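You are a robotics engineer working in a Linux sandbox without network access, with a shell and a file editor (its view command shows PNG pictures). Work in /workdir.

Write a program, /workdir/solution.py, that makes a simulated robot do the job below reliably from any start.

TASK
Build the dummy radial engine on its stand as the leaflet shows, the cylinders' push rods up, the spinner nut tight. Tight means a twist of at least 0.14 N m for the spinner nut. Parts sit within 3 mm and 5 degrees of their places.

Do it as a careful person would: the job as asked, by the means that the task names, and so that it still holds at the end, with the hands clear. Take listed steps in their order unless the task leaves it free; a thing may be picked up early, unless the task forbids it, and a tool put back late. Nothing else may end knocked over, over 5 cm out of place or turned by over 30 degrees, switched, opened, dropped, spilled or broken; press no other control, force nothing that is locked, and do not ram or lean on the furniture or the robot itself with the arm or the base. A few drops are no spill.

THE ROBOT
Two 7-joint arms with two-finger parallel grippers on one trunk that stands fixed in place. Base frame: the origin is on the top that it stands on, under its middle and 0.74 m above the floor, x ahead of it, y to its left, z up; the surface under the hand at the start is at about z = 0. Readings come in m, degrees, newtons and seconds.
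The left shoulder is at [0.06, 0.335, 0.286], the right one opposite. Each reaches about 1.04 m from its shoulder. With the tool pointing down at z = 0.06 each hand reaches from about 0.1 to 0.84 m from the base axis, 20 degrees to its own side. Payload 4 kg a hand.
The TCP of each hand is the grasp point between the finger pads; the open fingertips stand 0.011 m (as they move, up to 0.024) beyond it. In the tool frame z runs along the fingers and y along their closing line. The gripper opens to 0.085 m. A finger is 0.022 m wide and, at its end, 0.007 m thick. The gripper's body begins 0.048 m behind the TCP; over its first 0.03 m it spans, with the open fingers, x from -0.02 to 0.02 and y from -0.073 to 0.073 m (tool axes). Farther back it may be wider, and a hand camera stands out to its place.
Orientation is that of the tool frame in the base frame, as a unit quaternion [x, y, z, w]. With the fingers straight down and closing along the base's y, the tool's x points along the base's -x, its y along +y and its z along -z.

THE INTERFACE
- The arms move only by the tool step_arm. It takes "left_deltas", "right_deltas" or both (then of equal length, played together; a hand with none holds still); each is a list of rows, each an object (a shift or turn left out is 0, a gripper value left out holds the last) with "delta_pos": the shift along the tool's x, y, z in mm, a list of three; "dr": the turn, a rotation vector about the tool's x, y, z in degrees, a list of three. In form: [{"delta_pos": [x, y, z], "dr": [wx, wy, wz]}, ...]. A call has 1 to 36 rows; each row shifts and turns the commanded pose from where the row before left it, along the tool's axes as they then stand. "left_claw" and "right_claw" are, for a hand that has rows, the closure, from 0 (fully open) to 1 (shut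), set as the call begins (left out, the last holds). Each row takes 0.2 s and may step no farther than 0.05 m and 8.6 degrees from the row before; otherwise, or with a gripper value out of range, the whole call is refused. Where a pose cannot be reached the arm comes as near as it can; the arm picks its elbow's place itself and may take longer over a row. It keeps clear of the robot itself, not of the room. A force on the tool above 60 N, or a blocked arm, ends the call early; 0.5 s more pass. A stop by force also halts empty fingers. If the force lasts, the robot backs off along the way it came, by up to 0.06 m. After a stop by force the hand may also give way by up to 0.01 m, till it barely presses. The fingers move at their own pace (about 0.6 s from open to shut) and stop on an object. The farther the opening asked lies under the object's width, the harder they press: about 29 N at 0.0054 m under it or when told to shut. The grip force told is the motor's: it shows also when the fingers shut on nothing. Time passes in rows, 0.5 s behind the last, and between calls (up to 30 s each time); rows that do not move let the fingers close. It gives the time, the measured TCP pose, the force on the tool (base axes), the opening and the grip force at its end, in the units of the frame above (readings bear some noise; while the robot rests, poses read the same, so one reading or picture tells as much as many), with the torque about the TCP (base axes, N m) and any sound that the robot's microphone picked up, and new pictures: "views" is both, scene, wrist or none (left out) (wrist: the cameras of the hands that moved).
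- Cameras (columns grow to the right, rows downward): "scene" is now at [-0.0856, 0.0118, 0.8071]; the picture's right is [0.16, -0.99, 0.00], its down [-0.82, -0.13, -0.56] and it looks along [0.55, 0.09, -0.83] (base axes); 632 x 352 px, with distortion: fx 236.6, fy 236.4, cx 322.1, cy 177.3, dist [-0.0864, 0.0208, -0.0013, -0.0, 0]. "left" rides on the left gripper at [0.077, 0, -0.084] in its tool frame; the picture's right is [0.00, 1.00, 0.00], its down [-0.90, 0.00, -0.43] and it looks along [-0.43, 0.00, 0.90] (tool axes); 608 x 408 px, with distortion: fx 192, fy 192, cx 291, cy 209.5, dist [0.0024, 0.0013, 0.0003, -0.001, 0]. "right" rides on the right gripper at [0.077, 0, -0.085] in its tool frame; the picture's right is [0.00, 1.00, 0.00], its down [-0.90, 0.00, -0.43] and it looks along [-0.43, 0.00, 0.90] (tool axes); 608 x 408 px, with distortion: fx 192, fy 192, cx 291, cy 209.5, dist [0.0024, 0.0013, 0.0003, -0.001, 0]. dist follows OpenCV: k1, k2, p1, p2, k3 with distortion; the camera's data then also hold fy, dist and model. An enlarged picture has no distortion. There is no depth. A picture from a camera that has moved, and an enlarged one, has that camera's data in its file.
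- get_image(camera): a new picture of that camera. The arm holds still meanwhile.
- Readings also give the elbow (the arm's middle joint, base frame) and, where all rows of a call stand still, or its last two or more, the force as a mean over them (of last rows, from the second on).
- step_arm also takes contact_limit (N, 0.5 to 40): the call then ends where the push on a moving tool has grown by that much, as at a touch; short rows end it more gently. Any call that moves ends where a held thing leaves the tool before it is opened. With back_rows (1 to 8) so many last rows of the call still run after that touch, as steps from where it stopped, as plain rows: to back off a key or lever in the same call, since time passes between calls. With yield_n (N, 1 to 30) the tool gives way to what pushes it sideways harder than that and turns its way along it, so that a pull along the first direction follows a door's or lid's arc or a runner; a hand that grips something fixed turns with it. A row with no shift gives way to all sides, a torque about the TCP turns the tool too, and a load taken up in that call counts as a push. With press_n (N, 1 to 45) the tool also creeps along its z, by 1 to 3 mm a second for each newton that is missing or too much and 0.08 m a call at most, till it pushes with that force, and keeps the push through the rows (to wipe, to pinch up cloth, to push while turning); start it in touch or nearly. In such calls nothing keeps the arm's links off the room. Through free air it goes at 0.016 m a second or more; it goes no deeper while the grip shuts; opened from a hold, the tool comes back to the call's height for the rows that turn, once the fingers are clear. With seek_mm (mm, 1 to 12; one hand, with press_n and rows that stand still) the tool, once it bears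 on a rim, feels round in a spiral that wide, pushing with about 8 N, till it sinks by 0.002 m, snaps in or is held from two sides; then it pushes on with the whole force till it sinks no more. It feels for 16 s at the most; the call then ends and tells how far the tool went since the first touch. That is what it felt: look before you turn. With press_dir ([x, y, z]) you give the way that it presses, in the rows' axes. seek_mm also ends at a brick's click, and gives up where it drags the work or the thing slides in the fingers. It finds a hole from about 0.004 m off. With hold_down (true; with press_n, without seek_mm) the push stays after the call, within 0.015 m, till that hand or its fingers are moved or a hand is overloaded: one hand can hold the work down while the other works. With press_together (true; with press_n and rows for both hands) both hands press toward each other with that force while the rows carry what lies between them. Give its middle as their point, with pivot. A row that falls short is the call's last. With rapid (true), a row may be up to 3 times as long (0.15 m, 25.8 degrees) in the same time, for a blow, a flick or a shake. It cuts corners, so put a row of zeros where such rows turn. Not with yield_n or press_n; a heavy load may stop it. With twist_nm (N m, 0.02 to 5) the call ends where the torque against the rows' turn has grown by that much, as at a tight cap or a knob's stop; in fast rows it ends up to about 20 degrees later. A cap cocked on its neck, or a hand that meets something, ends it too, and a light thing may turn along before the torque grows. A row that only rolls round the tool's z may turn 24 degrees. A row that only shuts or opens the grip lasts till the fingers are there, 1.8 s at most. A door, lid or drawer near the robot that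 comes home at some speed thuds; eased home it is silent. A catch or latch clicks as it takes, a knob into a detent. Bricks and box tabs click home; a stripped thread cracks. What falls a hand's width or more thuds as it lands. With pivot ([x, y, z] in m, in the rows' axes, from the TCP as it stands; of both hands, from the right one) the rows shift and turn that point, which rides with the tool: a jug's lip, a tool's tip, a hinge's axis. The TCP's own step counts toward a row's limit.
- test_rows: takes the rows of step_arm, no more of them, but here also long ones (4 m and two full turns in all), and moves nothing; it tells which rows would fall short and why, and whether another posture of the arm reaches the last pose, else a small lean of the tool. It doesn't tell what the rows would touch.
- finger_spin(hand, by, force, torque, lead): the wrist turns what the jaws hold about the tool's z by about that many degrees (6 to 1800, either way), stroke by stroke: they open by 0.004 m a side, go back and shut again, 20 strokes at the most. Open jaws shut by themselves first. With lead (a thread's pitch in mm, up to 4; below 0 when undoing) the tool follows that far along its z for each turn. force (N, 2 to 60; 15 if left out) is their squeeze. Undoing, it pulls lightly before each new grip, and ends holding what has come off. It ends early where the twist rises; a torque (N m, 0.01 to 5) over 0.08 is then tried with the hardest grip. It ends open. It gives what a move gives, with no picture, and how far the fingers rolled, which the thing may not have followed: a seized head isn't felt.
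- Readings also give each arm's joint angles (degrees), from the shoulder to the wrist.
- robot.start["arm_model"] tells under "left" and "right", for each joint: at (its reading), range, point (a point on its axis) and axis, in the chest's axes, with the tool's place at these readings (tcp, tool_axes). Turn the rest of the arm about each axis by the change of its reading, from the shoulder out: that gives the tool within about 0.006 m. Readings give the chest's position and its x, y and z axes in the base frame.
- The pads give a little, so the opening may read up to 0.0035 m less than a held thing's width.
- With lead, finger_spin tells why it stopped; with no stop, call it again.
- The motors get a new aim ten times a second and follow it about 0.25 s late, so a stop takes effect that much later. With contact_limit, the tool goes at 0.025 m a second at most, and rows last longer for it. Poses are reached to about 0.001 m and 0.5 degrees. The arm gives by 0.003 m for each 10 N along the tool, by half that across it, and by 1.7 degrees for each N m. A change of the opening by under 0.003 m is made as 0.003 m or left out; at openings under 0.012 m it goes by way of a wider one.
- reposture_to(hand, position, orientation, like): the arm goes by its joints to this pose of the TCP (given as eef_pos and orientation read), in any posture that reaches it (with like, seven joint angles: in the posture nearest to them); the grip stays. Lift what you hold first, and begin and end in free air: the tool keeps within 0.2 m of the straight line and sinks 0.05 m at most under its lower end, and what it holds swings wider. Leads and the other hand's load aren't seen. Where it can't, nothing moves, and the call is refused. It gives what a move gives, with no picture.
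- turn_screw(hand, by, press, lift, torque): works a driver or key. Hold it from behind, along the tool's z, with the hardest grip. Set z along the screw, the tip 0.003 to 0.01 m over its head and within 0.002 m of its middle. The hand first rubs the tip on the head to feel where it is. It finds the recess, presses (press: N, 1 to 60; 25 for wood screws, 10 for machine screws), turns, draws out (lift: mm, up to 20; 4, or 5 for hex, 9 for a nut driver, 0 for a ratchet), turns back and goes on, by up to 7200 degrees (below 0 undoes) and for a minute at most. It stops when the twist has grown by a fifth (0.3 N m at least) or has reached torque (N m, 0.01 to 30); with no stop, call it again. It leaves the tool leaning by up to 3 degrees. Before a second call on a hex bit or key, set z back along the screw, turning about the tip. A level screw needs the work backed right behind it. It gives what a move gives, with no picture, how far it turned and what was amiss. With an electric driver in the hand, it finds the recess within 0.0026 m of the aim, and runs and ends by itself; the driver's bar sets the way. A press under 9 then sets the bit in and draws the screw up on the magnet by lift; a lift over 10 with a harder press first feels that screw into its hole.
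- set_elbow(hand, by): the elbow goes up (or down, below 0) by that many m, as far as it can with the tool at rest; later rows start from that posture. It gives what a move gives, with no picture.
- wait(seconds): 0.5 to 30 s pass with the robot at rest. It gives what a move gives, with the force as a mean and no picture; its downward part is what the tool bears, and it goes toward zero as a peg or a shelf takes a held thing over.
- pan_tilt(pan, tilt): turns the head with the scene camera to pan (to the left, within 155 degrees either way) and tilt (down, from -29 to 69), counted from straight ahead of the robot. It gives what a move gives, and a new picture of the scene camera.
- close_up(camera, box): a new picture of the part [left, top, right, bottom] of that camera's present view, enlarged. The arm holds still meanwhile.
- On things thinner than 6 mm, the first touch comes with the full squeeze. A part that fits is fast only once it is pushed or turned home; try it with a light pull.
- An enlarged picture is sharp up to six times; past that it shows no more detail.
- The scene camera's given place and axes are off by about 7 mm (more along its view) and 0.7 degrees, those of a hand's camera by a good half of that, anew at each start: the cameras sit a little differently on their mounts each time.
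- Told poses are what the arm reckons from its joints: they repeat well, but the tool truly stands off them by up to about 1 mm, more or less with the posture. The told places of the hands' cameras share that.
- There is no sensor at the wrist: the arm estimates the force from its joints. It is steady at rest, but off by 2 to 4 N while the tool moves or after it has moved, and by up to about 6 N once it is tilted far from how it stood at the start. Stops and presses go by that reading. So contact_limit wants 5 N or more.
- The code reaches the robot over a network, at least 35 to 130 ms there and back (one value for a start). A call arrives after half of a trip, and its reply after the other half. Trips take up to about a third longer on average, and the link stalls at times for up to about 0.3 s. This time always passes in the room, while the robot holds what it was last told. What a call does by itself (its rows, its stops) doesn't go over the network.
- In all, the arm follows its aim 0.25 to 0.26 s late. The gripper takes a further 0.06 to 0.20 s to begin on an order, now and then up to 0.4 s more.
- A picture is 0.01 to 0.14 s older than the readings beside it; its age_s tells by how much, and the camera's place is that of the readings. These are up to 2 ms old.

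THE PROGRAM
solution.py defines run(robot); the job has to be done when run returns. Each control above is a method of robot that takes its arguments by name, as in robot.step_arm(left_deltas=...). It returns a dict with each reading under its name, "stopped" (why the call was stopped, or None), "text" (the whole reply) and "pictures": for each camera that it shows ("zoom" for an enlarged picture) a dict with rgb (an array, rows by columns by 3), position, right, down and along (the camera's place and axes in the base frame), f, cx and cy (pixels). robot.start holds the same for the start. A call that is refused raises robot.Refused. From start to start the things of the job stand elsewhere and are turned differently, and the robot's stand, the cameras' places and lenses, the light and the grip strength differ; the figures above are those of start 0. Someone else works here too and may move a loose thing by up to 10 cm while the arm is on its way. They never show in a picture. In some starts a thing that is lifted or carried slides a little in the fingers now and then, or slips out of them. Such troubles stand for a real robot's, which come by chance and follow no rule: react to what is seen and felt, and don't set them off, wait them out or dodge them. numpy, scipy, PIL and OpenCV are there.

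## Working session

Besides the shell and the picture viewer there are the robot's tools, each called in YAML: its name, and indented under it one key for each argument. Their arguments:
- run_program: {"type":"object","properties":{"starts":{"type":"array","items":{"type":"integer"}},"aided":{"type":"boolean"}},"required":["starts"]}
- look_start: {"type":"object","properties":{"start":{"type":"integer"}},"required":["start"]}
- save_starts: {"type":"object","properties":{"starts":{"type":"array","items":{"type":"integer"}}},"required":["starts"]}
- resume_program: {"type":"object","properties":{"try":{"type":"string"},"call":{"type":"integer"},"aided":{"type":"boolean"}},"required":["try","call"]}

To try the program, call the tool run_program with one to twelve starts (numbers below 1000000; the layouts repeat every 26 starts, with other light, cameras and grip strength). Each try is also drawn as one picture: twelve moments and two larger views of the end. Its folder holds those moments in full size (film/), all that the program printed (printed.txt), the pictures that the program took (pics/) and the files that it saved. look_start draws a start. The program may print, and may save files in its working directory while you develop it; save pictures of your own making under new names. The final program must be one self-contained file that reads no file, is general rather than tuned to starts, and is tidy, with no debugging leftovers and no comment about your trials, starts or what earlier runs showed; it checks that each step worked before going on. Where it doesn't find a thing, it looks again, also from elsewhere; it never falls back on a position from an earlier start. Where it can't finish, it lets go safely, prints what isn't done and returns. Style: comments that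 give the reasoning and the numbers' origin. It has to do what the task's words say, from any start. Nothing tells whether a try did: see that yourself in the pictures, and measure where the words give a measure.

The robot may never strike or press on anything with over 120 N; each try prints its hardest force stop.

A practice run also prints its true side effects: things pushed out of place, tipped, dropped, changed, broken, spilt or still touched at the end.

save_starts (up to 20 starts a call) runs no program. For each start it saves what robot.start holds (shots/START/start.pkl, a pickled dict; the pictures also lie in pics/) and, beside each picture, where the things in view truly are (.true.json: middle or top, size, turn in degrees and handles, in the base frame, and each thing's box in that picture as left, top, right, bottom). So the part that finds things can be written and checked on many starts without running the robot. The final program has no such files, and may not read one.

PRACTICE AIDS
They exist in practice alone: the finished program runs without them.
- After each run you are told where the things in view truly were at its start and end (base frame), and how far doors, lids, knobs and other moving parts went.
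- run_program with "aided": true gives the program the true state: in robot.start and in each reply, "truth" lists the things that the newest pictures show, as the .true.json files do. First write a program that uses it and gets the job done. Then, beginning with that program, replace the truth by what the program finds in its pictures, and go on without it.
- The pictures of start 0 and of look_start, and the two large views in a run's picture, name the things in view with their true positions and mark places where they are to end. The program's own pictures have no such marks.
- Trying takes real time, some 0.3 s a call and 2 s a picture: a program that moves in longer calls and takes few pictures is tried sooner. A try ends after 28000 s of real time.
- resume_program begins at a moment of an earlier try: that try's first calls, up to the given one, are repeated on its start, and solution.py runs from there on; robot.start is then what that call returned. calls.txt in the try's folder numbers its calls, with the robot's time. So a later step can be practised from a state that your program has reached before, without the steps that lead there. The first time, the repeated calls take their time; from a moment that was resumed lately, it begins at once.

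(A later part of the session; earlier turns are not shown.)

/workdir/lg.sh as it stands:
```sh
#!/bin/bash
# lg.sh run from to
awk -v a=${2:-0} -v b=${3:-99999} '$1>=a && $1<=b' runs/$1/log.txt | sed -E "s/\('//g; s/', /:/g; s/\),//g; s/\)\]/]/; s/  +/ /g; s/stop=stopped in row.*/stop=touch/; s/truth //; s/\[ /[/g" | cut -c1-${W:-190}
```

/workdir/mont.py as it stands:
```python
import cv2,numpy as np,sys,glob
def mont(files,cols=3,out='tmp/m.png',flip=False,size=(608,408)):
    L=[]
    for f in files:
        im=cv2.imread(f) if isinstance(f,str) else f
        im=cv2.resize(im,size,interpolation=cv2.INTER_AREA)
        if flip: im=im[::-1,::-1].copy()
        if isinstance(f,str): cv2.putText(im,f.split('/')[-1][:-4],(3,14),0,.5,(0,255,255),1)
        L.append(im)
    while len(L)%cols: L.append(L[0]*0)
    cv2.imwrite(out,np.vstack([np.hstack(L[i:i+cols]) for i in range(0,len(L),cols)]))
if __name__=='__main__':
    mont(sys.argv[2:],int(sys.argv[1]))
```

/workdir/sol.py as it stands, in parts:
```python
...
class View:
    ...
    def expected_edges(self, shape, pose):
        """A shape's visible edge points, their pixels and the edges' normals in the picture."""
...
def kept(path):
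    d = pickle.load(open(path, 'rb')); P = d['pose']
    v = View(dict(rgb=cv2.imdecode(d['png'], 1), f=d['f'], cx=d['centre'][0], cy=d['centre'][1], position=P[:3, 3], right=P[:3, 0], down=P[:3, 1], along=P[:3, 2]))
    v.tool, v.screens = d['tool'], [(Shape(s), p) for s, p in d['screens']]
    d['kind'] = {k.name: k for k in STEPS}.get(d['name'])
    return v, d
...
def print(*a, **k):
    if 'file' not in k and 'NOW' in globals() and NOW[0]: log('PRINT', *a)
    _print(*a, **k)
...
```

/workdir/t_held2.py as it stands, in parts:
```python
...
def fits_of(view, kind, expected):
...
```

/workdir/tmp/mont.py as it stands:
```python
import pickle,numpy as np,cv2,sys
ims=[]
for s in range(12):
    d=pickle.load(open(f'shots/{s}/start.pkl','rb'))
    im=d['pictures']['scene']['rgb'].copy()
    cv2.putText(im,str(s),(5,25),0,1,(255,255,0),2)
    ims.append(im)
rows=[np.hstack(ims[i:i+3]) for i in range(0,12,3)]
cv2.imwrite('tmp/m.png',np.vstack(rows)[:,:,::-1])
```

```bash
cd /workdir && cat > tmp/sh.py <<'EOF'
import sys; sys.path.insert(0,'/workdir')
from t_held2 import *
from mont import mont
L=[]
for f in sys.argv[1:]:
    v,d=kept(glob.glob(f'runs/{f}*')[0]); kind=d['kind']; e=d['guess']
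    axes,out=fits_of(v,kind,e); b=max(out,key=lambda o:o[2]+o[3])
    print(f,[(o[0].item(),o[1].item() if o[1] else 0,round(o[2]+o[3],2).item()) for o in out[:17]])
    im=v.rgb[...,::-1].copy()
    for P,col in ((e,(0,255,255)),(b[4],(255,0,255))):
        for u in v.expected_edges(kind.shape,P)[1]: cv2.circle(im,tuple(np.clip(u,-999,9999).round().astype(int)),1,col,-1)
    L.append(im)
mont(L,3)
EOF
python tmp/sh.py 019_start17/k053 019_start19/k061 020_start64/k049 020_start45/k040 020_start45/k041 020_start3/k056; grep -A2 -E "held (53|61|49|56) " runs/019_start17/log.txt runs/019_start19/log.txt runs/020_start64/log.txt runs/020_start3/log.txt| grep -A2 cylinder | cut -c1-200
```

```text
019_start17/k053 [(-12.0, 0, 0.96), (-10.5, 0, 1.03), (-9.0, 0, 1.03), (-7.5, 0, 1.23), (-6.0, 0, 1.14), (-4.5, 0, 1.23), (-3.0, 0, 1.14), (-1.5, 0, 1.08), (0.0, 0, 1.06), (1.5, 0, 0.96), (3.0, 0, 0.88), (4.5, 0, 0.84), (6.0, 0, 0.73), (7.5, 0, 0.71), (9.0, 0, 0.67), (10.5, 0, 0.66), (12.0, 0, 0.64)]
019_start19/k061 [(-12.0, 0, 0.97), (-10.5, 0, 0.94), (-9.0, 0, 0.99), (-7.5, 0, 1.24), (-6.0, 0, 1.25), (-4.5, 0, 1.18), (-3.0, 0, 1.15), (-1.5, 0, 1.18), (0.0, 0, 1.08), (1.5, 0, 1.0), (3.0, 0, 0.93), (4.5, 0, 0.93), (6.0, 0, 0.78), (7.5, 0, 0.71), (9.0, 0, 0.77), (10.5, 0, 0.75), (12.0, 0, 0.76)]
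020_start64/k049 [(-12.0, 0, 0.8), (-10.5, 0, 0.82), (-9.0, 0, 0.8), (-7.5, 0, 0.88), (-6.0, 0, 0.96), (-4.5, 0, 1.0), (-3.0, 0, 1.15), (-1.5, 0, 1.14), (0.0, 0, 1.15), (1.5, 0, 1.08), (3.0, 0, 1.13), (4.5, 0, 1.18), (6.0, 0, 1.0), (7.5, 0, 0.98), (9.0, 0, 0.98), (10.5, 0, 0.99), (12.0, 0, 0.99)]
020_start45/k040 [(-12.0, 0, 1.05), (-10.5, 0, 1.07), (-9.0, 0, 1.14), (-7.5, 0, 1.1), (-6.0, 0, 1.23), (-4.5, 0, 1.1), (-3.0, 0, 1.04), (-1.5, 0, 0.85), (0.0, 0, 0.83), (1.5, 0, 0.79), (3.0, 0, 0.77), (4.5, 0, 0.74), (6.0, 0, 0.69), (7.5, 0, 0.69), (9.0, 0, 0.72), (10.5, 0, 0.74), (12.0, 0, 0.69)]
020_start45/k041 [(-12.0, 0, 0.83), (-10.5, 0, 1.0), (-9.0, 0, 0.97), (-7.5, 0, 0.98), (-6.0, 0, 0.95), (-4.5, 0, 1.06), (-3.0, 0, 1.1), (-1.5, 0, 1.15), (0.0, 0, 1.24), (1.5, 0, 1.3), (3.0, 0, 1.21), (4.5, 0, 0.94), (6.0, 0, 0.81), (7.5, 0, 0.82), (9.0, 0, 0.82), (10.5, 0, 0.75), (12.0, 0, 0.79)]
020_start3/k056 [(-12.0, 0, 0.72), (-10.5, 0, 0.74), (-9.0, 0, 0.87), (-7.5, 0, 0.92), (-6.0, 0, 0.82), (-4.5, 0, 1.01), (-3.0, 0, 1.13), (-1.5, 0, 1.22), (0.0, 0, 1.17), (1.5, 0, 1.22), (3.0, 0, 1.25), (4.5, 0, 1.11), (6.0, 0, 1.04), (7.5, 0, 1.03), (9.0, 0, 0.93), (10.5, 0, 0.9), (12.0, 0, 0.9)]
runs/019_start17/log.txt:246 held 53 cylinder 1.13 [[ 3.46 -0.07 -1.61] [-0.05  0.43 -0.07]] w=26.0 truth finned c d=[-0.6 -0.5 -0.4] yaw -13.0 tilt 0
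runs/019_start17/log.txt-251 depth [[-0.61 -0.15 -0.2 ] [-0.06  0.13  0.3 ]] [-7.1  2.2  5.3] True
runs/019_start17/log.txt-254 FITTED 54 cylinder 0.67 [[-0.06 -0.38  0.06] [-0.04 -0.46 -0.  ]] truth finned c d=[ 0.4 -0.9  0.3] yaw -13.0 tilt 0
--
runs/019_start19/log.txt:389 held 61 cylinder 1.16 [[ 1.69  0.15 -0.86] [-0.1   0.3  -0.18]] w=25.9 truth finned c d=[-0.7 -1.3  0.5] yaw 39.0 tilt 0
runs/019_start19/log.txt-394 depth [[-1.   -0.16  0.43] [-0.01  0.27  0.23]] [-3.  -2.1  5.6] True
runs/019_start19/log.txt-397 FITTED 62 cylinder 0.74 [[ 0.13 -0.15 -0.06] [-0.34 -0.45  0.59]] truth finned c d=[ 0.  -0.9  0.3] yaw 39.0 tilt 0
--
runs/020_start64/log.txt:324 held 49 cylinder 1.18 [[ 0.08 -0.03  0.03] [-0.07  0.04 -0.07]] w=25.5 truth finned c d=[0.4 0.4 0.5] yaw -65.0 tilt 0
runs/020_start64/log.txt-330 depth [[-0.63 -0.18  0.46] [-0.04  0.07  0.13]] [1.5 0.7 4.8] True
runs/020_start64/log.txt-333 FITTED 50 cylinder 0.6 [[0.09 0.25 0.59] [-0.03  0.2  -0.12]] truth finned c d=[ 1.3 -0.8  0.3] yaw -65.0 tilt 0
--
runs/020_start64/log.txt:358 held 53 cylinder 1.28 [[0.33 0.07 0.28] [-0.36  0.09  0.73]] w=25.9 truth finned c d=[ 0.2 -0.2  0.2] yaw -144.0 tilt 1
runs/020_start64/log.txt-361 set down z=31.4 off=[[-0.  0.  0.] [-0.  0. -0.]] F=[1.3 0.7 1.3] w=25.9 stop=stopped in row 1 (right hand): the force on the tool changed by as much as was asked; the com
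runs/020_start64/log.txt-364 PLAN cylinder right [ 0.3   -0.09   0.015] span 26 leans [0.] play 0.016 cost 1  
--
runs/020_start64/log.txt:380 held 56 cylinder 1.43 [[-0.56  0.05 -0.15] [-0.   -0.3   0.27]] w=25.5 truth finned c d=[1.2 0.6 0. ] yaw -167.0 tilt 1
runs/020_start64/log.txt-386 depth [[-0.04  0.02 -0.36] [ 0.2   0.05 -0.08]] [0.4 0.5 4.2] True
runs/020_start64/log.txt-389 FITTED 57 cylinder 0.85 [[0.14 0.03 0.11] [ 0.41 -0.14 -0.32]] truth finned c d=[0.8 0.  0.3] yaw -167.0 tilt 0
--
runs/020_start3/log.txt:340 held 56 cylinder 1.21 [[ 0.5   0.02 -0.15] [-0.05  0.79 -0.04]] w=25.5 truth finned c d=[ 1.8 -0.6  0.7] yaw -39.0 tilt 0
runs/020_start3/log.txt-345 depth [[1.95 0.19 0.34] [ 0.2  -0.23 -0.15]] [3.5 0.  8.1] True
runs/020_start3/log.txt-348 FITTED 57 cylinder 0.76 [[0.02 0.59 0.12] [ 0.27 -0.09 -0.46]] truth finned c d=[-0.8  0.2  0.3] yaw -38.0 tilt 0
```

View /workdir/tmp/m.png

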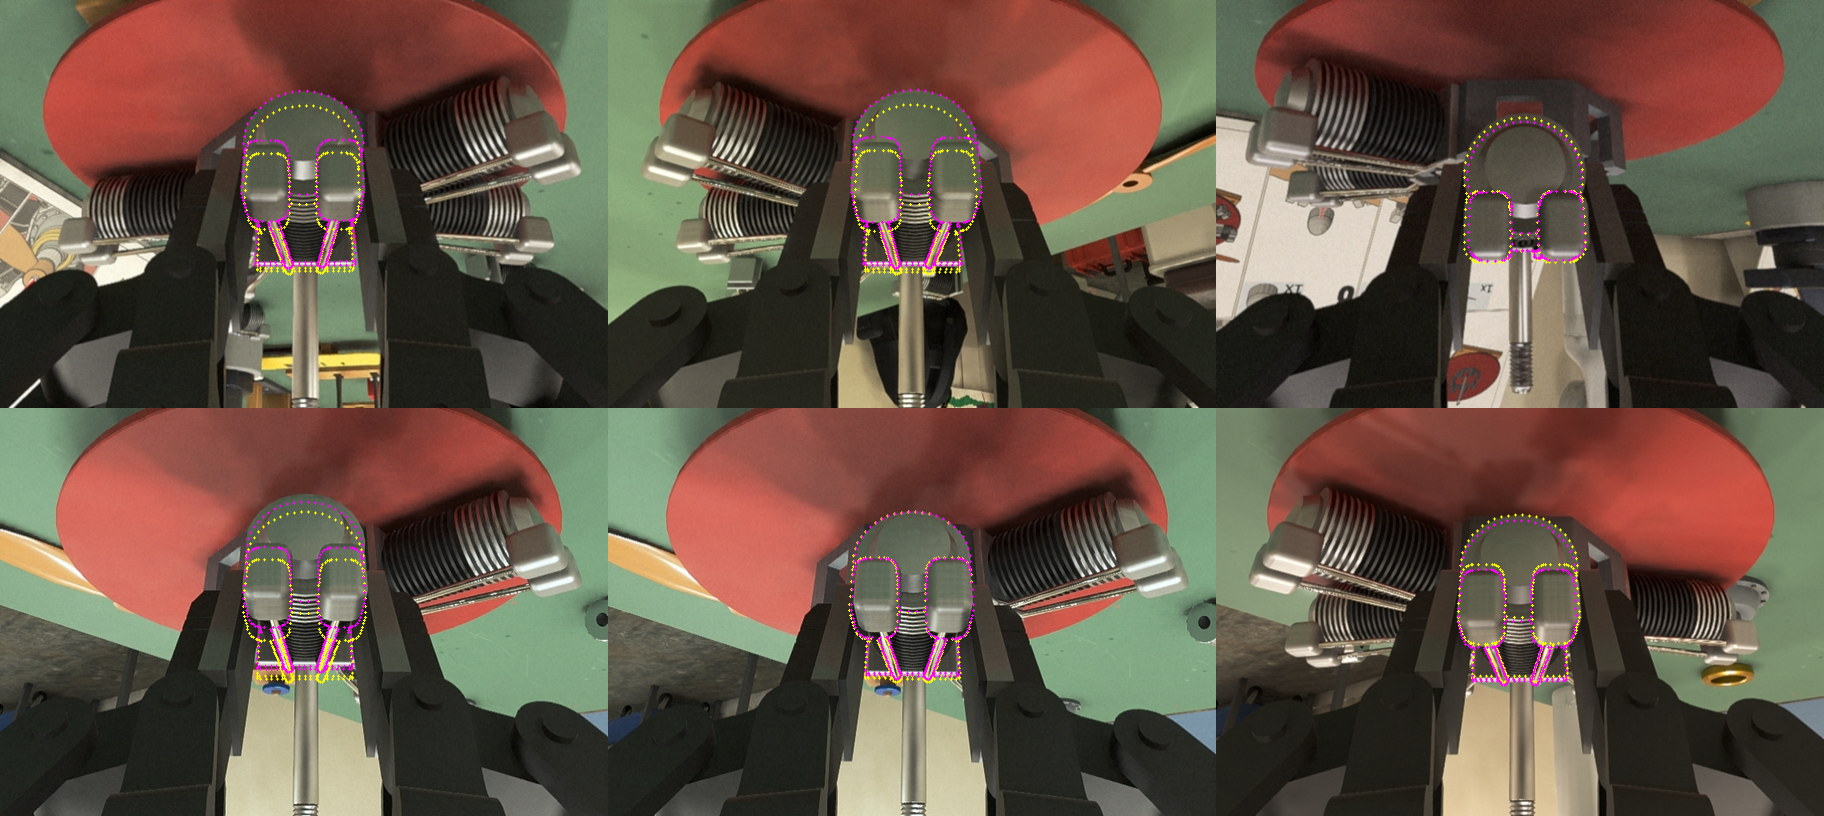

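```bash
cd /workdir && grep -hE "depth .*False" runs/020*/log.txt runs/019*/log.txt | cut -c1-120; W=150 ./lg.sh 020_start8 205 300 | grep -vE "survey|glide m"; grep calibrated runs/020_start8/log.txt | cut -c1-250
```

```text
288 depth [[ 1.36  0.33 27.13] [-0.    0.   -0.11]] [-0.9 -0.3  1.6] False
292 depth [[ 2.05 -0.84 26.46] [-0.18  0.61  0.11]] [-0.6 -0.9  9.6] False
296 depth [[ 1.9  -0.84 26.1 ] [-0.02 -0.01  0.1 ]] [-0.1 -0.7  1.4] False
439 depth [[-0.27 -0.61 56.58] [-0.1  -0.26 -0.14]] [-1.1 -2.2  0.5] False
515 depth [[-0.93 -1.18 15.75] [ 0.03 -0.24  0.02]] [-4.2 -0.2 -2.8] False
363 depth [[ 0.02 -0.08 58.58] [ 0.14  0.08 -0.13]] [-1.1 -1.7  2.9] False
370 depth [[-0.3   0.01 58.31] [-0.05  0.18  0.21]] [-0.7 -2.2  2.4] False
635 depth [[ 0.3  -0.15 26.08] [-0.17 -0.24  0.07]] [ 1.1  2.5 -0.8] False
439 depth [[-0.25 -0.39 25.9 ] [-0.01  0.    0.01]] [ 0.4 -0.7  0.9] False
446 depth [[ 0.19  0.05 26.5 ] [-0.07 -0.07  0.01]] [-0.8  0.   1.4] False
562 depth [[ 0.41  0.33 14.68] [ 0.02 -0.03 -0.04]] [ 1.9 -1.8  2. ] False
569 depth [[-0.7  -0.16 13.99] [ 0.03  0.33 -0.11]] [1.7 0.3 0.6] False
230 depth [[-0.09  0.39 20.47] [0.08 0.33 0.15]] [-0.2 -0.2  1.3] False
235 depth [[-0.96  0.35 20.17] [-0.22 -0.23  0.  ]] [-0.1 -1.9  1.9] False
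240 depth [[-0.12 -0.37 20.59] [ 0.28  0.32 -0.1 ]] [ 0.1 -1.3  8.9] False
465 depth [[-0.03 -0.14 57.12] [-0.23 -0.02 -0.28]] [-0.1 -3.3  1.3] False
471 depth [[-0.27 -0.1  56.4 ] [0.36 0.15 0.2 ]] [-0.2 -1.4  0. ] False
478 depth [[-0.21  0.4  56.86] [-0.15  0.07  0.2 ]] [ 0.6 -2.8  2.1] False
574 depth [[-0.32  0.01 26.07] [0.18 0.19 0.11]] [-0.8 -3.   1.3] False
206 depth [[-0.79 -0.26 -0.1 ] [-0.07 0.38 0.17]] [3.1 1.9 6.5] True
209 FITTED 37 cylinder 0.81 [[0.32 0.08 0.32] [0.36 -0.18 -0.15]] finned c d=[1.6 0. 0.3] yaw -141.0 tilt 0
210 PLAN cylinder left [0.639 0.135 0.015] span 26 leans [0.] play 0.016 cost 2 
215 found 39 cylinder yaw -87 up 1.00 m 2.49 [0.638 0.136 0.015] [cyl:3.39 cyl:3.14 spi:2.21] finned c d=[1.8 0.3 0.4] yaw -87.0 tilt 0
220 shut z=28.2 off=[[-0.21 0.23 0.57] [0.16 0. -0.03]] F=[0.3 -1.8 1.5] w=25.5 stop=None
226 held 40 cylinder 1.35 [[-1.5 -0.09 -0.34] [0. -0.58 0.17]] w=25.5 finned c d=[0.9 0.9 -0.7] yaw -90.0 tilt 0
230 depth [[-0.09 0.39 20.47] [0.08 0.33 0.15]] [-0.2 -0.2 1.3] False
231 held 41 cylinder 1.39 [[0.05 -0.02 -0.09] [0.02 -0.09 0.07]] w=25.5 finned c d=[1.9 0.7 -1.3] yaw -90.0 tilt 1
235 depth [[-0.96 0.35 20.17] [-0.22 -0.23 0. ]] [-0.1 -1.9 1.9] False
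237 held 42 cylinder 1.41 [[0.08 -0.08 -0.11] [0.01 -0.06 0.18]] w=25.5 finned c d=[1.2 1.3 -1.3] yaw -90.0 tilt 0
240 depth [[-0.12 -0.37 20.59] [0.28 0.32 -0.1 ]] [0.1 -1.3 8.9] False
241 PRINT Setback: the cylinder does not go on.
249 held 43 cylinder 1.36 [[1.34 0.03 0.55] [0.03 1.01 -0.05]] w=25.5 finned c d=[1.2 -0. 0.8] yaw -87.0 tilt 0
253 set down z=29.8 off=[[0. 0. 0.] [0. -0. 0.]] F=[-1.1 -0.6 3.7] w=25.5 stop=touch
255 PLAN cylinder left [0.66 0.18 0.015] span 26 leans [0.] play 0.016 cost -22 
257 found 45 cylinder yaw -86 up 1.00 m 2.49 [0.661 0.179 0.015] [cyl:3.39 cyl:3.17 spi:2.27] finned c d=[1.3 0.5 0.4] yaw -86.0 tilt 0
263 shut z=28.2 off=[[-0.08 0.12 0.57] [-0.01 0.16 -0.15]] F=[0.6 -1.6 2.7] w=25.5 stop=None
269 held 46 cylinder 1.35 [[-1.69 0.05 -0.47] [0.03 -0.74 -0.22]] w=25.5 finned c d=[1.7 1.1 -0.9] yaw -90.0 tilt 1
274 depth [[-1.59 -0.06 -0.21] [0.11 0.49 -0.1 ]] [-1.2 3.2 7.2] True
277 FITTED 47 cylinder 0.81 [[0.09 0.42 0.29] [0.47 -0.17 -0.57]] finned c d=[1.5 0.1 0.3] yaw -90.0 tilt 0
279 PLAN cylinder left [0.512 0.079 0.015] span 26 leans [15.] play 0.016 cost 20 
285 found 49 cylinder yaw -169 up 1.00 m 2.44 [0.511 0.08 0.015] [cyl:3.34 cyl:3.14 spi:2.18] finned c d=[1.5 -0.2 0.4] yaw -169.0 tilt 0
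291 shut z=30.0 off=[[-0.36 -0.32 0.73] [-0.07 -0. -0.12]] F=[1. -1.6 0.6] w=25.5 stop=None
299 held 50 cylinder 1.36 [[-0.09 -0.05 -0.33] [0.03 -0.41 -0.24]] w=25.5 finned c d=[-0.1 0. -1.1] yaw 116.0 tilt 0
48 calibrated left [0.95, 0.97, 0.86, 0.91, 0.97, 0.97] [-0.28  0.57  0.  ] [ 76.77   0.07 -83.96] [[-1.67 -5.63  0.07] [-0.05 -0.24  0.32]] [[401.32 156.64  41.4 ] [  0.    -0.06 -89.84]] 0.64
```

```bash
cd /workdir && for r in 64 5 6 54 7 56 8; do echo == $r; W=160 ./lg.sh 020_start$r | grep -E "PLAN spinner|held.*spinner|found [0-9]+ spinner.*spinner d|slipped" | head -24; done
```

```text
== 64
56 found 2 spinner nut yaw -90 up -0.00 m 1.83 [0.375 -0.288 0.013] [spi:2.73 spi:2.59 spi:2.3] spinner d=[1. 1.1 -0. ] yaw 88.0 tilt 90
74 found 15 spinner nut yaw -89 up -0.00 m 1.92 [0.374 -0.289 0.013] [spi:2.82 spi:2.61 spi:2.54] spinner d=[0.2 0.4 -0. ] yaw 88.0 tilt 90
114 PLAN spinner nut right [0.374 -0.289 0.013] span 34 leans [15.] play 0.016 cost 205 fetch drawn
128 found 25 spinner nut yaw -99 up -0.00 m 1.84 [0.376 -0.289 0.013] [spi:2.74 spi:2.57 spi:2.51] spinner d=[2. -0.3 -0. ] yaw 88.0 tilt 90
147 held 26 spinner nut 1.03 [[-0.66 -0.04 -0.17] [0. 0. 0.]] w=34.3 spinner d=[0.4 1.3 0.5] yaw -44.0 tilt 90
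406 found 60 spinner nut yaw -1 up -0.16 m 1.79 [0.151 0.121 0.013] [spi:2.69 spi:2.44 dri:2.25] spinner d=[2. -0.6 0.7] yaw 119.0 tilt 99
415 found 63 spinner nut yaw 0 up 1.00 m 1.63 [0.152 0.123 0.016] [spi:2.53 dri:2.45 spi:2.31] spinner d=[3.5 1. 4.5] yaw 119.0 tilt 99
601 PLAN spinner nut right [0.152 0.123 0.016] span 26 leans [0.] play 0.016 cost 5 
610 found 93 spinner nut yaw -5 up -0.16 m 1.51 [0.15 0.123 0.013] [spi:2.41 spi:2.39 spi:2.3] spinner d=[0.8 1.4 0.7] yaw 119.0 tilt 99
610 PLAN spinner nut right [0.15 0.123 0.013] span 26 leans [60. -39.] play 0.016 cost 131 fetch 
625 PLAN spinner nut right [0.15 0.123 0.013] span 26 leans [60. -39.] play 0.016 cost 137 fetch 
631 PLAN spinner nut right [0.15 0.123 0.013] span 26 leans [60. -39.] play 0.016 cost 140 fetch 
638 PLAN spinner nut right [0.15 0.123 0.013] span 26 leans [60. -39.] play 0.016 cost 139 fetch 
654 found 95 spinner nut yaw -1 up -0.16 m 2.21 [0.148 0.123 0.013] [spi:3.11 spi:2.64 spi:2.59] spinner d=[-1.3 0.6 0.7] yaw 119.0 tilt 99
654 PLAN spinner nut right [0.148 0.123 0.013] span 26 leans [-0.] play 0.016 cost 187 fetch 
684 found 97 spinner nut yaw -9 up -0.16 m 1.75 [0.148 0.122 0.013] [spi:2.65 spi:2.53 spi:2.42] spinner d=[-0.6 -0.4 0.7] yaw 119.0 tilt 99
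694 held 98 spinner nut 1.01 [[1.46 0.02 0.07] [-0. 0.02 0. ]] w=25.2 spinner d=[-0.4 0.2 0.8] yaw 113.0 tilt 99
700 PLAN spinner nut right [0.15 0.12 0.013] span 26 leans [0.] play 0.016 cost 138 fetch 
703 found 100 spinner nut yaw -9 up -0.16 m 1.95 [0.151 0.12 0.013] [spi:2.85 spi:2.7 spi:2.63] spinner d=[-0.2 0.2 0.7] yaw 111.0 tilt 99
703 PLAN spinner nut right [0.151 0.12 0.013] span 26 leans [-45. 54.] play 0.016 cost 134 fetch 
711 found 102 spinner nut yaw 179 up -0.16 m 1.88 [0.171 0.118 0.013] [spi:2.78 spi:2.77 spi:2.76] spinner d=[20. -2.4 0.7] yaw 111.0 tilt 99
711 PLAN spinner nut right [0.171 0.118 0.013] span 26 leans [0.] play 0.016 cost 193 fetch 
719 found 104 spinner nut yaw -10 up -0.16 m 1.72 [0.151 0.121 0.013] [spi:2.62 spi:2.61 spi:2.49] spinner d=[0.1 0.7 0.7] yaw 111.0 tilt 99
730 held 105 spinner nut 1.07 [[0.11 0. 0.08] [0. 0.01 -0. ]] w=24.8 spinner d=[-1. 0.9 0.5] yaw 112.0 tilt 99
== 5
69 found 14 spinner nut yaw 91 up -0.16 m 2.05 [0.192 0.126 0.013] [spi:2.95 spi:2.82 spi:2.31] spinner d=[-2.8 0.6 -0.3] yaw -103.0 tilt 90
84 found 19 spinner nut yaw 86 up -0.00 m 2.01 [0.195 0.126 0.013] [spi:2.91 spi:2.73 spi:2.55] spinner d=[0.3 0.5 -0. ] yaw -103.0 tilt 90
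91 found 23 spinner nut yaw 94 up -0.00 m 1.75 [0.195 0.128 0.013] [spi:2.65 spi:2.37 spi:2.25] spinner d=[-0.3 2.6 0. ] yaw -103.0 tilt 90
119 found 28 spinner nut yaw 92 up -0.00 m 1.87 [0.195 0.126 0.013] [spi:2.77 spi:2.65 spi:2.56] spinner d=[0.4 1.2 -0. ] yaw -103.0 tilt 90
612 PLAN spinner nut left [0.195 0.126 0.013] span 26 leans [15.] play 0.016 cost 199 fetch 
618 found 99 spinner nut yaw -93 up 0.00 m 1.94 [0.198 0.125 0.013] [spi:2.84 spi:2.63 spi:2.51] spinner d=[3.1 0.5 0. ] yaw -103.0 tilt 90
639 held 100 spinner nut 1.04 [[-1.18 0.02 -0.31] [-0. 0.08 0. ]] w=25.6 spinner d=[0. -0.3 -0.2] yaw 28.0 tilt 92
645 PLAN spinner nut right [0.21 -0.24 0.013] span 26 leans [-30. 60.] play 0.016 cost 150 fetch 
767 found 102 spinner nut yaw -51 up 0.00 m 1.99 [0.209 -0.239 0.013] [spi:2.89 spi:2.63 spi:2.53] spinner d=[-2.1 1.4 1. ] yaw 10.0 tilt 99
788 held 103 spinner nut 1.04 [[-0.24 -0. -0.37] [0. 0.01 0.01]] w=25.2 spinner d=[-3. 0.9 -3.6] yaw -111.0 tilt 5
794 PLAN spinner nut left [0.66 0.27 0.016] span 26 leans [0.] play 0.016 cost 2 
803 found 105 spinner nut yaw 86 up 1.00 m 1.90 [0.662 0.27 0.017] [spi:2.8 spi:2.22 spi:1.96] spinner d=[0.3 0.5 -0.5] yaw -112.0 tilt 0
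818 held 106 spinner nut 1.4 [[0.38 0.12 0.12] [-0. -0.01 0. ]] w=26.0 spinner d=[0.7 -0.1 0.1] yaw -112.0 tilt 0
823 PLAN spinner nut left [0.66 0.21 0.016] span 26 leans [0.] play 0.016 cost -22 
826 found 108 spinner nut yaw 86 up 1.00 m 1.92 [0.66 0.21 0.017] [spi:2.82 spi:2.67 spi:1.95] spinner d=[0.4 0.2 -0.5] yaw -113.0 tilt 0
841 held 109 spinner nut 1.46 [[0.03 0.11 0.08] [-0.01 0.01 0. ]] w=26.0 spinner d=[0.2 -0. 0.1] yaw -113.0 tilt 0
846 PLAN spinner nut left [0.66 0.21 0.016] span 26 leans [0.] play 0.016 cost -32 
848 found 111 spinner nut yaw 86 up 1.00 m 1.89 [0.661 0.21 0.017] [spi:2.79 spi:2.61 spi:1.95] spinner d=[0.5 0.5 -0.5] yaw -113.0 tilt 0
863 held 112 spinner nut 1.47 [[-0.14 0.13 0.08] [-0. 0. 0.]] w=26.0 spinner d=[0.3 0.2 -0.1] yaw -113.0 tilt 0
869 PLAN spinner nut left [0.66 0.21 0.016] span 26 leans [0.] play 0.016 cost -42 
871 found 114 spinner nut yaw 86 up 1.00 m 1.91 [0.66 0.21 0.017] [spi:2.81 spi:2.61 spi:2.0] spinner d=[0.3 0.7 -0.5] yaw -113.0 tilt 0
886 held 115 spinner nut 1.43 [[0.22 0.12 0.12] [-0.01 0. 0. ]] w=26.0 spinner d=[0.5 0.3 0.1] yaw -113.0 tilt 0
891 PLAN spinner nut left [0.66 0.21 0.016] span 26 leans [0.] play 0.016 cost -52 
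893 found 117 spinner nut yaw 86 up 1.00 m 1.94 [0.661 0.21 0.016] [spi:2.84 spi:2.66 spi:1.93] spinner d=[0.5 -0.3 -0.5] yaw -113.0 tilt 0
== 6
55 found 14 spinner nut yaw -107 up 0.00 m 1.90 [0.146 0.141 0.013] [spi:2.8 spi:2.61 dri:2.57] spinner d=[-0. -0.1 0. ] yaw -126.0 tilt 90
85 found 22 spinner nut yaw -111 up 0.00 m 1.77 [0.146 0.142 0.013] [spi:2.67 spi:2.33 dri:2.29] spinner d=[-0. 1.1 -0. ] yaw -126.0 tilt 90
90 found 24 spinner nut yaw 69 up -0.00 m 1.72 [0.145 0.142 0.013] [spi:2.62 spi:2.54 spi:2.43] spinner d=[-1. 1.2 -0. ] yaw -126.0 tilt 90
504 PLAN spinner nut left [0.145 0.142 0.013] span 26 leans [15.] play 0.016 cost 202 fetch 
511 found 86 spinner nut yaw -114 up 0.00 m 1.71 [0.149 0.14 0.013] [spi:2.61 spi:2.43 spi:2.41] spinner d=[2.8 -0.7 -0. ] yaw -126.0 tilt 90
538 held 87 spinner nut 1.34 [[-0.39 -0.12 -0.05] [-0. -0.01 -0. ]] w=25.6 spinner d=[-0.1 0.4 -0.2] yaw -27.0 tilt 91
544 PLAN spinner nut left [0.63 0.15 0.013] span 26 leans [-30. 60.] play 0.016 cost 126 fetch 
561 found 90 spinner nut yaw 68 up -0.16 m 1.89 [0.631 0.149 0.013] [spi:2.79 spi:2.65 spi:2.31] spinner d=[-0.6 0.6 0.7] yaw -52.0 tilt 99
564 found 92 spinner nut yaw 69 up -0.16 m 1.84 [0.632 0.148 0.013] [spi:2.74 spi:2.73 spi:2.5] spinner d=[-0. 0.2 0.7] yaw -52.0 tilt 99
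564 PLAN spinner nut left [0.632 0.148 0.013] span 26 leans [0.] play 0.016 cost 181 fetch 
568 found 94 spinner nut yaw 69 up -0.16 m 1.88 [0.631 0.148 0.013] [spi:2.78 spi:2.59 spi:2.57] spinner d=[-1.5 0.1 0.7] yaw -52.0 tilt 99
587 held 95 spinner nut 1.07 [[-0.04 -0.09 0.07] [0. 0.01 0. ]] w=24.8 spinner d=[0.3 0.7 0.5] yaw 130.0 tilt 99
592 PLAN spinner nut left [0.63 0.15 0.013] span 26 leans [-45. 54.] play 0.016 cost 129 fetch 
596 found 97 spinner nut yaw -111 up -0.16 m 2.15 [0.631 0.153 0.013] [spi:3.05 spi:2.76 spi:2.68] spinner d=[1. 3.8 0.7] yaw 129.0 tilt 99
616 held 98 spinner nut 0.96 [[0.16 0.06 0.25] [0. 0. 0.]] w=25.2 spinner d=[0.1 2.1 3.2] yaw 54.0 tilt 0
622 PLAN spinner nut left [0.63 0.15 0.017] span 26 leans [0.] play 0.016 cost 2 
627 found 100 spinner nut yaw -111 up 1.00 m 1.88 [0.631 0.149 0.017] [spi:2.78 spi:2.62 spi:1.85] spinner d=[-0.4 0.5 -0.5] yaw 54.0 tilt 0
641 held 101 spinner nut 1.34 [[0.11 -0.11 0.06] [0. -0.05 0. ]] w=25.2 spinner d=[0.1 0.4 -0.6] yaw 54.0 tilt 0
646 PLAN spinner nut left [0.63 0.15 0.016] span 26 leans [0.] play 0.016 cost -22 
649 found 103 spinner nut yaw -111 up 1.00 m 1.88 [0.631 0.15 0.017] [spi:2.78 spi:2.57 spi:1.81] spinner d=[0.6 -0.4 -0.5] yaw 54.0 tilt 0
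663 held 104 spinner nut 1.41 [[-0.72 -0.08 0.07] [0.01 -0.03 0. ]] w=24.8 spinner d=[-0.4 0.5 -0.7] yaw 54.0 tilt 0
668 PLAN spinner nut left [0.63 0.15 0.016] span 26 leans [0.] play 0.016 cost -32 
670 found 106 spinner nut yaw -111 up 1.00 m 1.88 [0.631 0.149 0.017] [spi:2.78 spi:2.59 spi:1.82] spinner d=[0.1 -0.1 -0.5] yaw 54.0 tilt 0
684 held 107 spinner nut 1.41 [[-0.07 -0.09 0.09] [0.01 -0.02 0. ]] w=24.8 spinner d=[0.3 1. -0.8] yaw 53.0 tilt 0
== 54
54 found 9 spinner nut yaw 1 up -0.16 m 1.90 [0.756 0.198 0.013] [spi:2.8 spi:2.8 spi:2.61] spinner d=[1.1 -2.4 -0.3] yaw -163.0 tilt 90
90 found 21 spinner nut yaw -179 up 0.00 m 1.73 [0.755 0.197 0.013] [spi:2.63 spi:2.49 spi:2.44] spinner d=[-0.4 -3.1 -0. ] yaw -163.0 tilt 90
470 PLAN spinner nut left [0.755 0.197 0.013] span 26 leans [-30. 60.] play 0.016 cost 126 fetch 
483 found 80 spinner nut yaw -169 up 0.00 m 2.22 [0.754 0.2 0.013] [spi:3.12 spi:2.69 spi:2.58] spinner d=[-0.9 -0.1 -0. ] yaw -163.0 tilt 90
509 held 81 spinner nut 1.25 [[-0.33 0.08 -0.49] [-0.01 0.03 -0.01]] w=25.9 spinner d=[-0.2 -0.5 0.8] yaw -128.0 tilt 0
515 PLAN spinner nut left [0.39 -0. 0.016] span 26 leans [0.] play 0.016 cost 2 
529 found 86 spinner nut yaw -0 up 1.00 m 1.74 [0.389 -0.001 0.017] [spi:2.64 spi:2.32] spinner d=[-1.5 -1. -0.5] yaw -128.0 tilt 0
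547 found 95 spinner nut yaw 0 up 1.00 m 1.73 [0.39 0. 0.017] [spi:2.63 spi:2.05] spinner d=[-0.1 0.1 -0.5] yaw -128.0 tilt 0
552 found 100 spinner nut yaw 0 up 1.00 m 1.72 [0.39 0. 0.017] [spi:2.62 spi:2.27] spinner d=[0. 0.1 -0.5] yaw -128.0 tilt 0
552 PLAN spinner nut left [0.39 0. 0.017] span 26 leans [0.] play 0.016 cost 4 
567 found 105 spinner nut yaw -0 up 1.00 m 1.74 [0.389 -0.001 0.017] [spi:2.64 spi:2.33] spinner d=[-1.4 -1. -0.5] yaw -128.0 tilt 0
== 7
55 found 6 spinner nut yaw -37 up -0.00 m 1.83 [0.353 0.362 0.013] [spi:2.73 spi:2.55 dri:2.45] spinner d=[1.1 -1. 0. ] yaw 141.0 tilt 90
72 found 15 spinner nut yaw -41 up -0.00 m 1.88 [0.352 0.363 0.013] [spi:2.78 spi:2.71 spi:2.58] spinner d=[0.3 -0.4 -0. ] yaw 141.0 tilt 90
288 PRINT Setback: the cylinder slipped out.
698 PLAN spinner nut left [0.352 0.363 0.013] span 26 leans [0.] play 0.016 cost 181 fetch 
707 found 111 spinner nut yaw 150 up 0.00 m 2.24 [0.352 0.363 0.013] [spi:3.14 spi:2.63 spi:2.57] spinner d=[-0. 0.1 -0. ] yaw 141.0 tilt 90
720 held 112 spinner nut 1.26 [[-0.07 0.18 -0.12] [0. -0.01 0. ]] w=25.6 spinner d=[-0.2 0.2 -0.3] yaw 22.0 tilt 90
726 PLAN spinner nut left [0.6 0.21 0.013] span 26 leans [-30. 60.] play 0.016 cost 121 fetch 
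731 found 114 spinner nut yaw 158 up 0.00 m 1.90 [0.597 0.206 0.013] [spi:2.8 spi:2.57 spi:2.55] spinner d=[-0.5 -1.6 1. ] yaw -160.0 tilt 99
731 PLAN spinner nut left [0.597 0.206 0.013] span 26 leans [0.] play 0.016 cost 181 fetch 
738 found 116 spinner nut yaw 152 up 0.00 m 1.89 [0.595 0.207 0.013] [spi:2.79 spi:2.6 spi:2.58] spinner d=[-2. -0.9 1. ] yaw -160.0 tilt 99
750 PRINT Setback: the spinner nut slipped out.
756 found 118 spinner nut yaw -68 up -0.16 m 1.69 [0.379 0.277 0.013] [spi:2.59 spi:2.2 spi:1.95] spinner d=[2.4 -0.1 0.7] yaw 54.0 tilt 99
772 found 123 spinner nut yaw -51 up -0.00 m 1.69 [0.372 0.276 0.013] [spi:2.59 spi:2.54 spi:2.35] spinner d=[-5. -0.8 1. ] yaw 54.0 tilt 99
789 found 125 spinner nut yaw 116 up 0.00 m 1.68 [0.378 0.279 0.013] [spi:2.58 spi:2.5 spi:2.39] spinner d=[1.3 2.3 1. ] yaw 54.0 tilt 99
789 PLAN spinner nut left [0.378 0.279 0.013] span 26 leans [-30. 60.] play 0.016 cost 129 fetch 
804 found 127 spinner nut yaw 106 up 0.00 m 1.77 [0.377 0.274 0.013] [spi:2.67 spi:2.51 spi:2.47] spinner d=[0.4 -2.5 1. ] yaw 54.0 tilt 99
804 PLAN spinner nut left [0.377 0.274 0.013] span 26 leans [60. -30.] play 0.016 cost 149 fetch 
817 found 129 spinner nut yaw -67 up -0.16 m 1.93 [0.377 0.278 0.013] [spi:2.68 spi:2.5 spi:2.39] spinner d=[-0.1 0.8 0.7] yaw 54.0 tilt 99
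840 held 130 spinner nut 0.99 [[2.45 0.03 -1.9 ] [-0. -0.01 0. ]] w=24.8 spinner d=[1.3 4.2 1.8] yaw 84.0 tilt 5
845 PLAN spinner nut left [0.6 0.21 0.016] span 26 leans [0.] play 0.016 cost 2 
849 found 132 spinner nut yaw -112 up 1.00 m 1.98 [0.599 0.207 0.017] [spi:2.88 spi:2.69 spi:2.01] spinner d=[0.2 0.5 -0.5] yaw 84.0 tilt 0
860 held 133 spinner nut 1.33 [[0.06 0.07 0.02] [-0.01 -0.03 -0. ]] w=24.8 spinner d=[1. -0.1 0. ] yaw 76.0 tilt 0
== 56
56 found 2 spinner nut yaw -22 up -0.16 m 1.70 [0.289 0.178 0.013] [spi:2.6 spi:2.58 spi:2.56] spinner d=[0.4 -1.5 -0.3] yaw 144.0 tilt 90
74 found 15 spinner nut yaw 127 up 0.00 m 1.86 [0.288 0.18 0.013] [spi:2.76 spi:2.44 spi:2.41] spinner d=[-0.9 0.2 -0. ] yaw 144.0 tilt 90
102 PLAN spinner nut right [0.288 0.18 0.013] span 31 leans [15.] play 0.016 cost 228 fetch drawn
169 found 25 spinner nut yaw 47 up -0.00 m 1.79 [0.29 0.181 0.013] [spi:2.69 spi:2.58 spi:2.56] spinner d=[1.2 1.2 -0. ] yaw 144.0 tilt 90
169 PLAN spinner nut right [0.29 0.181 0.013] span 34 leans [30.] play 0.016 cost 249 fetch drawn
191 found 27 spinner nut yaw 165 up 0.00 m 1.87 [0.29 0.18 0.013] [spi:2.77 spi:2.69 spi:2.67] spinner d=[0.9 0.1 -0. ] yaw 144.0 tilt 90
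209 held 28 spinner nut 0.62 [[-0.07 0.03 -0.02] [0. -0.01 0. ]] w=26.4 spinner d=[-1.7 2.3 0.7] yaw 171.0 tilt 90
223 found 30 spinner nut yaw -11 up -0.00 m 1.77 [0.599 0.175 0.013] [spi:2.19 spi:2.19 spi:2.07] spinner d=[-0.7 -0.3 1. ] yaw -130.0 tilt 99
238 found 36 spinner nut yaw -9 up -0.16 m 1.74 [0.6 0.174 0.013] [spi:2.64 spi:2.28 dri:2.19] spinner d=[-0.5 -0.5 0.7] yaw -130.0 tilt 99
264 found 40 spinner nut yaw -10 up -0.16 m 1.79 [0.599 0.177 0.013] [spi:2.69 spi:2.49 spi:2.47] spinner d=[-1.1 1.5 0.7] yaw -130.0 tilt 99
707 PLAN spinner nut left [0.599 0.177 0.013] span 26 leans [-0.] play 0.016 cost 185 fetch 
720 found 94 spinner nut yaw -9 up -0.16 m 1.83 [0.6 0.175 0.013] [spi:2.73 spi:2.53 spi:2.17] spinner d=[-0.3 0.2 0.7] yaw -130.0 tilt 99
735 held 95 spinner nut 1.16 [[0.16 -0.06 0.04] [0. 0.01 -0. ]] w=24.8 spinner d=[-1. -0.4 0.3] yaw 142.0 tilt 99
740 PLAN spinner nut left [0.6 0.12 0.013] span 26 leans [60. -39.] play 0.016 cost 122 fetch 
747 found 97 spinner nut yaw -99 up -0.16 m 2.25 [0.6 0.121 0.013] [spi:3.15 spi:2.67 spi:2.63] spinner d=[-0.8 1.1 0.7] yaw 140.0 tilt 99
768 held 98 spinner nut 0.94 [[2.06 0.04 -1.38] [-0. -0.03 0. ]] w=25.2 spinner d=[-0.4 2.4 0.9] yaw 65.0 tilt 1
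774 PLAN spinner nut left [0.6 0.12 0.016] span 26 leans [0.] play 0.016 cost 1 
778 found 100 spinner nut yaw -99 up 1.00 m 1.77 [0.6 0.118 0.017] [spi:2.67 spi:2.23 spi:1.92] spinner d=[-1.5 -0.3 -0.5] yaw 65.0 tilt 0
789 held 101 spinner nut 1.21 [[-0. -0.05 0.02] [0. 0.01 -0. ]] w=24.8 spinner d=[-0.9 0.1 -0. ] yaw 75.0 tilt 0
== 8
338 PRINT Setback: the cylinder slipped out.
670 found 95 spinner nut yaw -160 up -0.16 m 1.56 [0.301 0.134 0.013] [spi:1.93 spi:1.87 spi:1.66] spinner d=[15.1 4.3 -0.3] yaw -172.0 tilt 90
```

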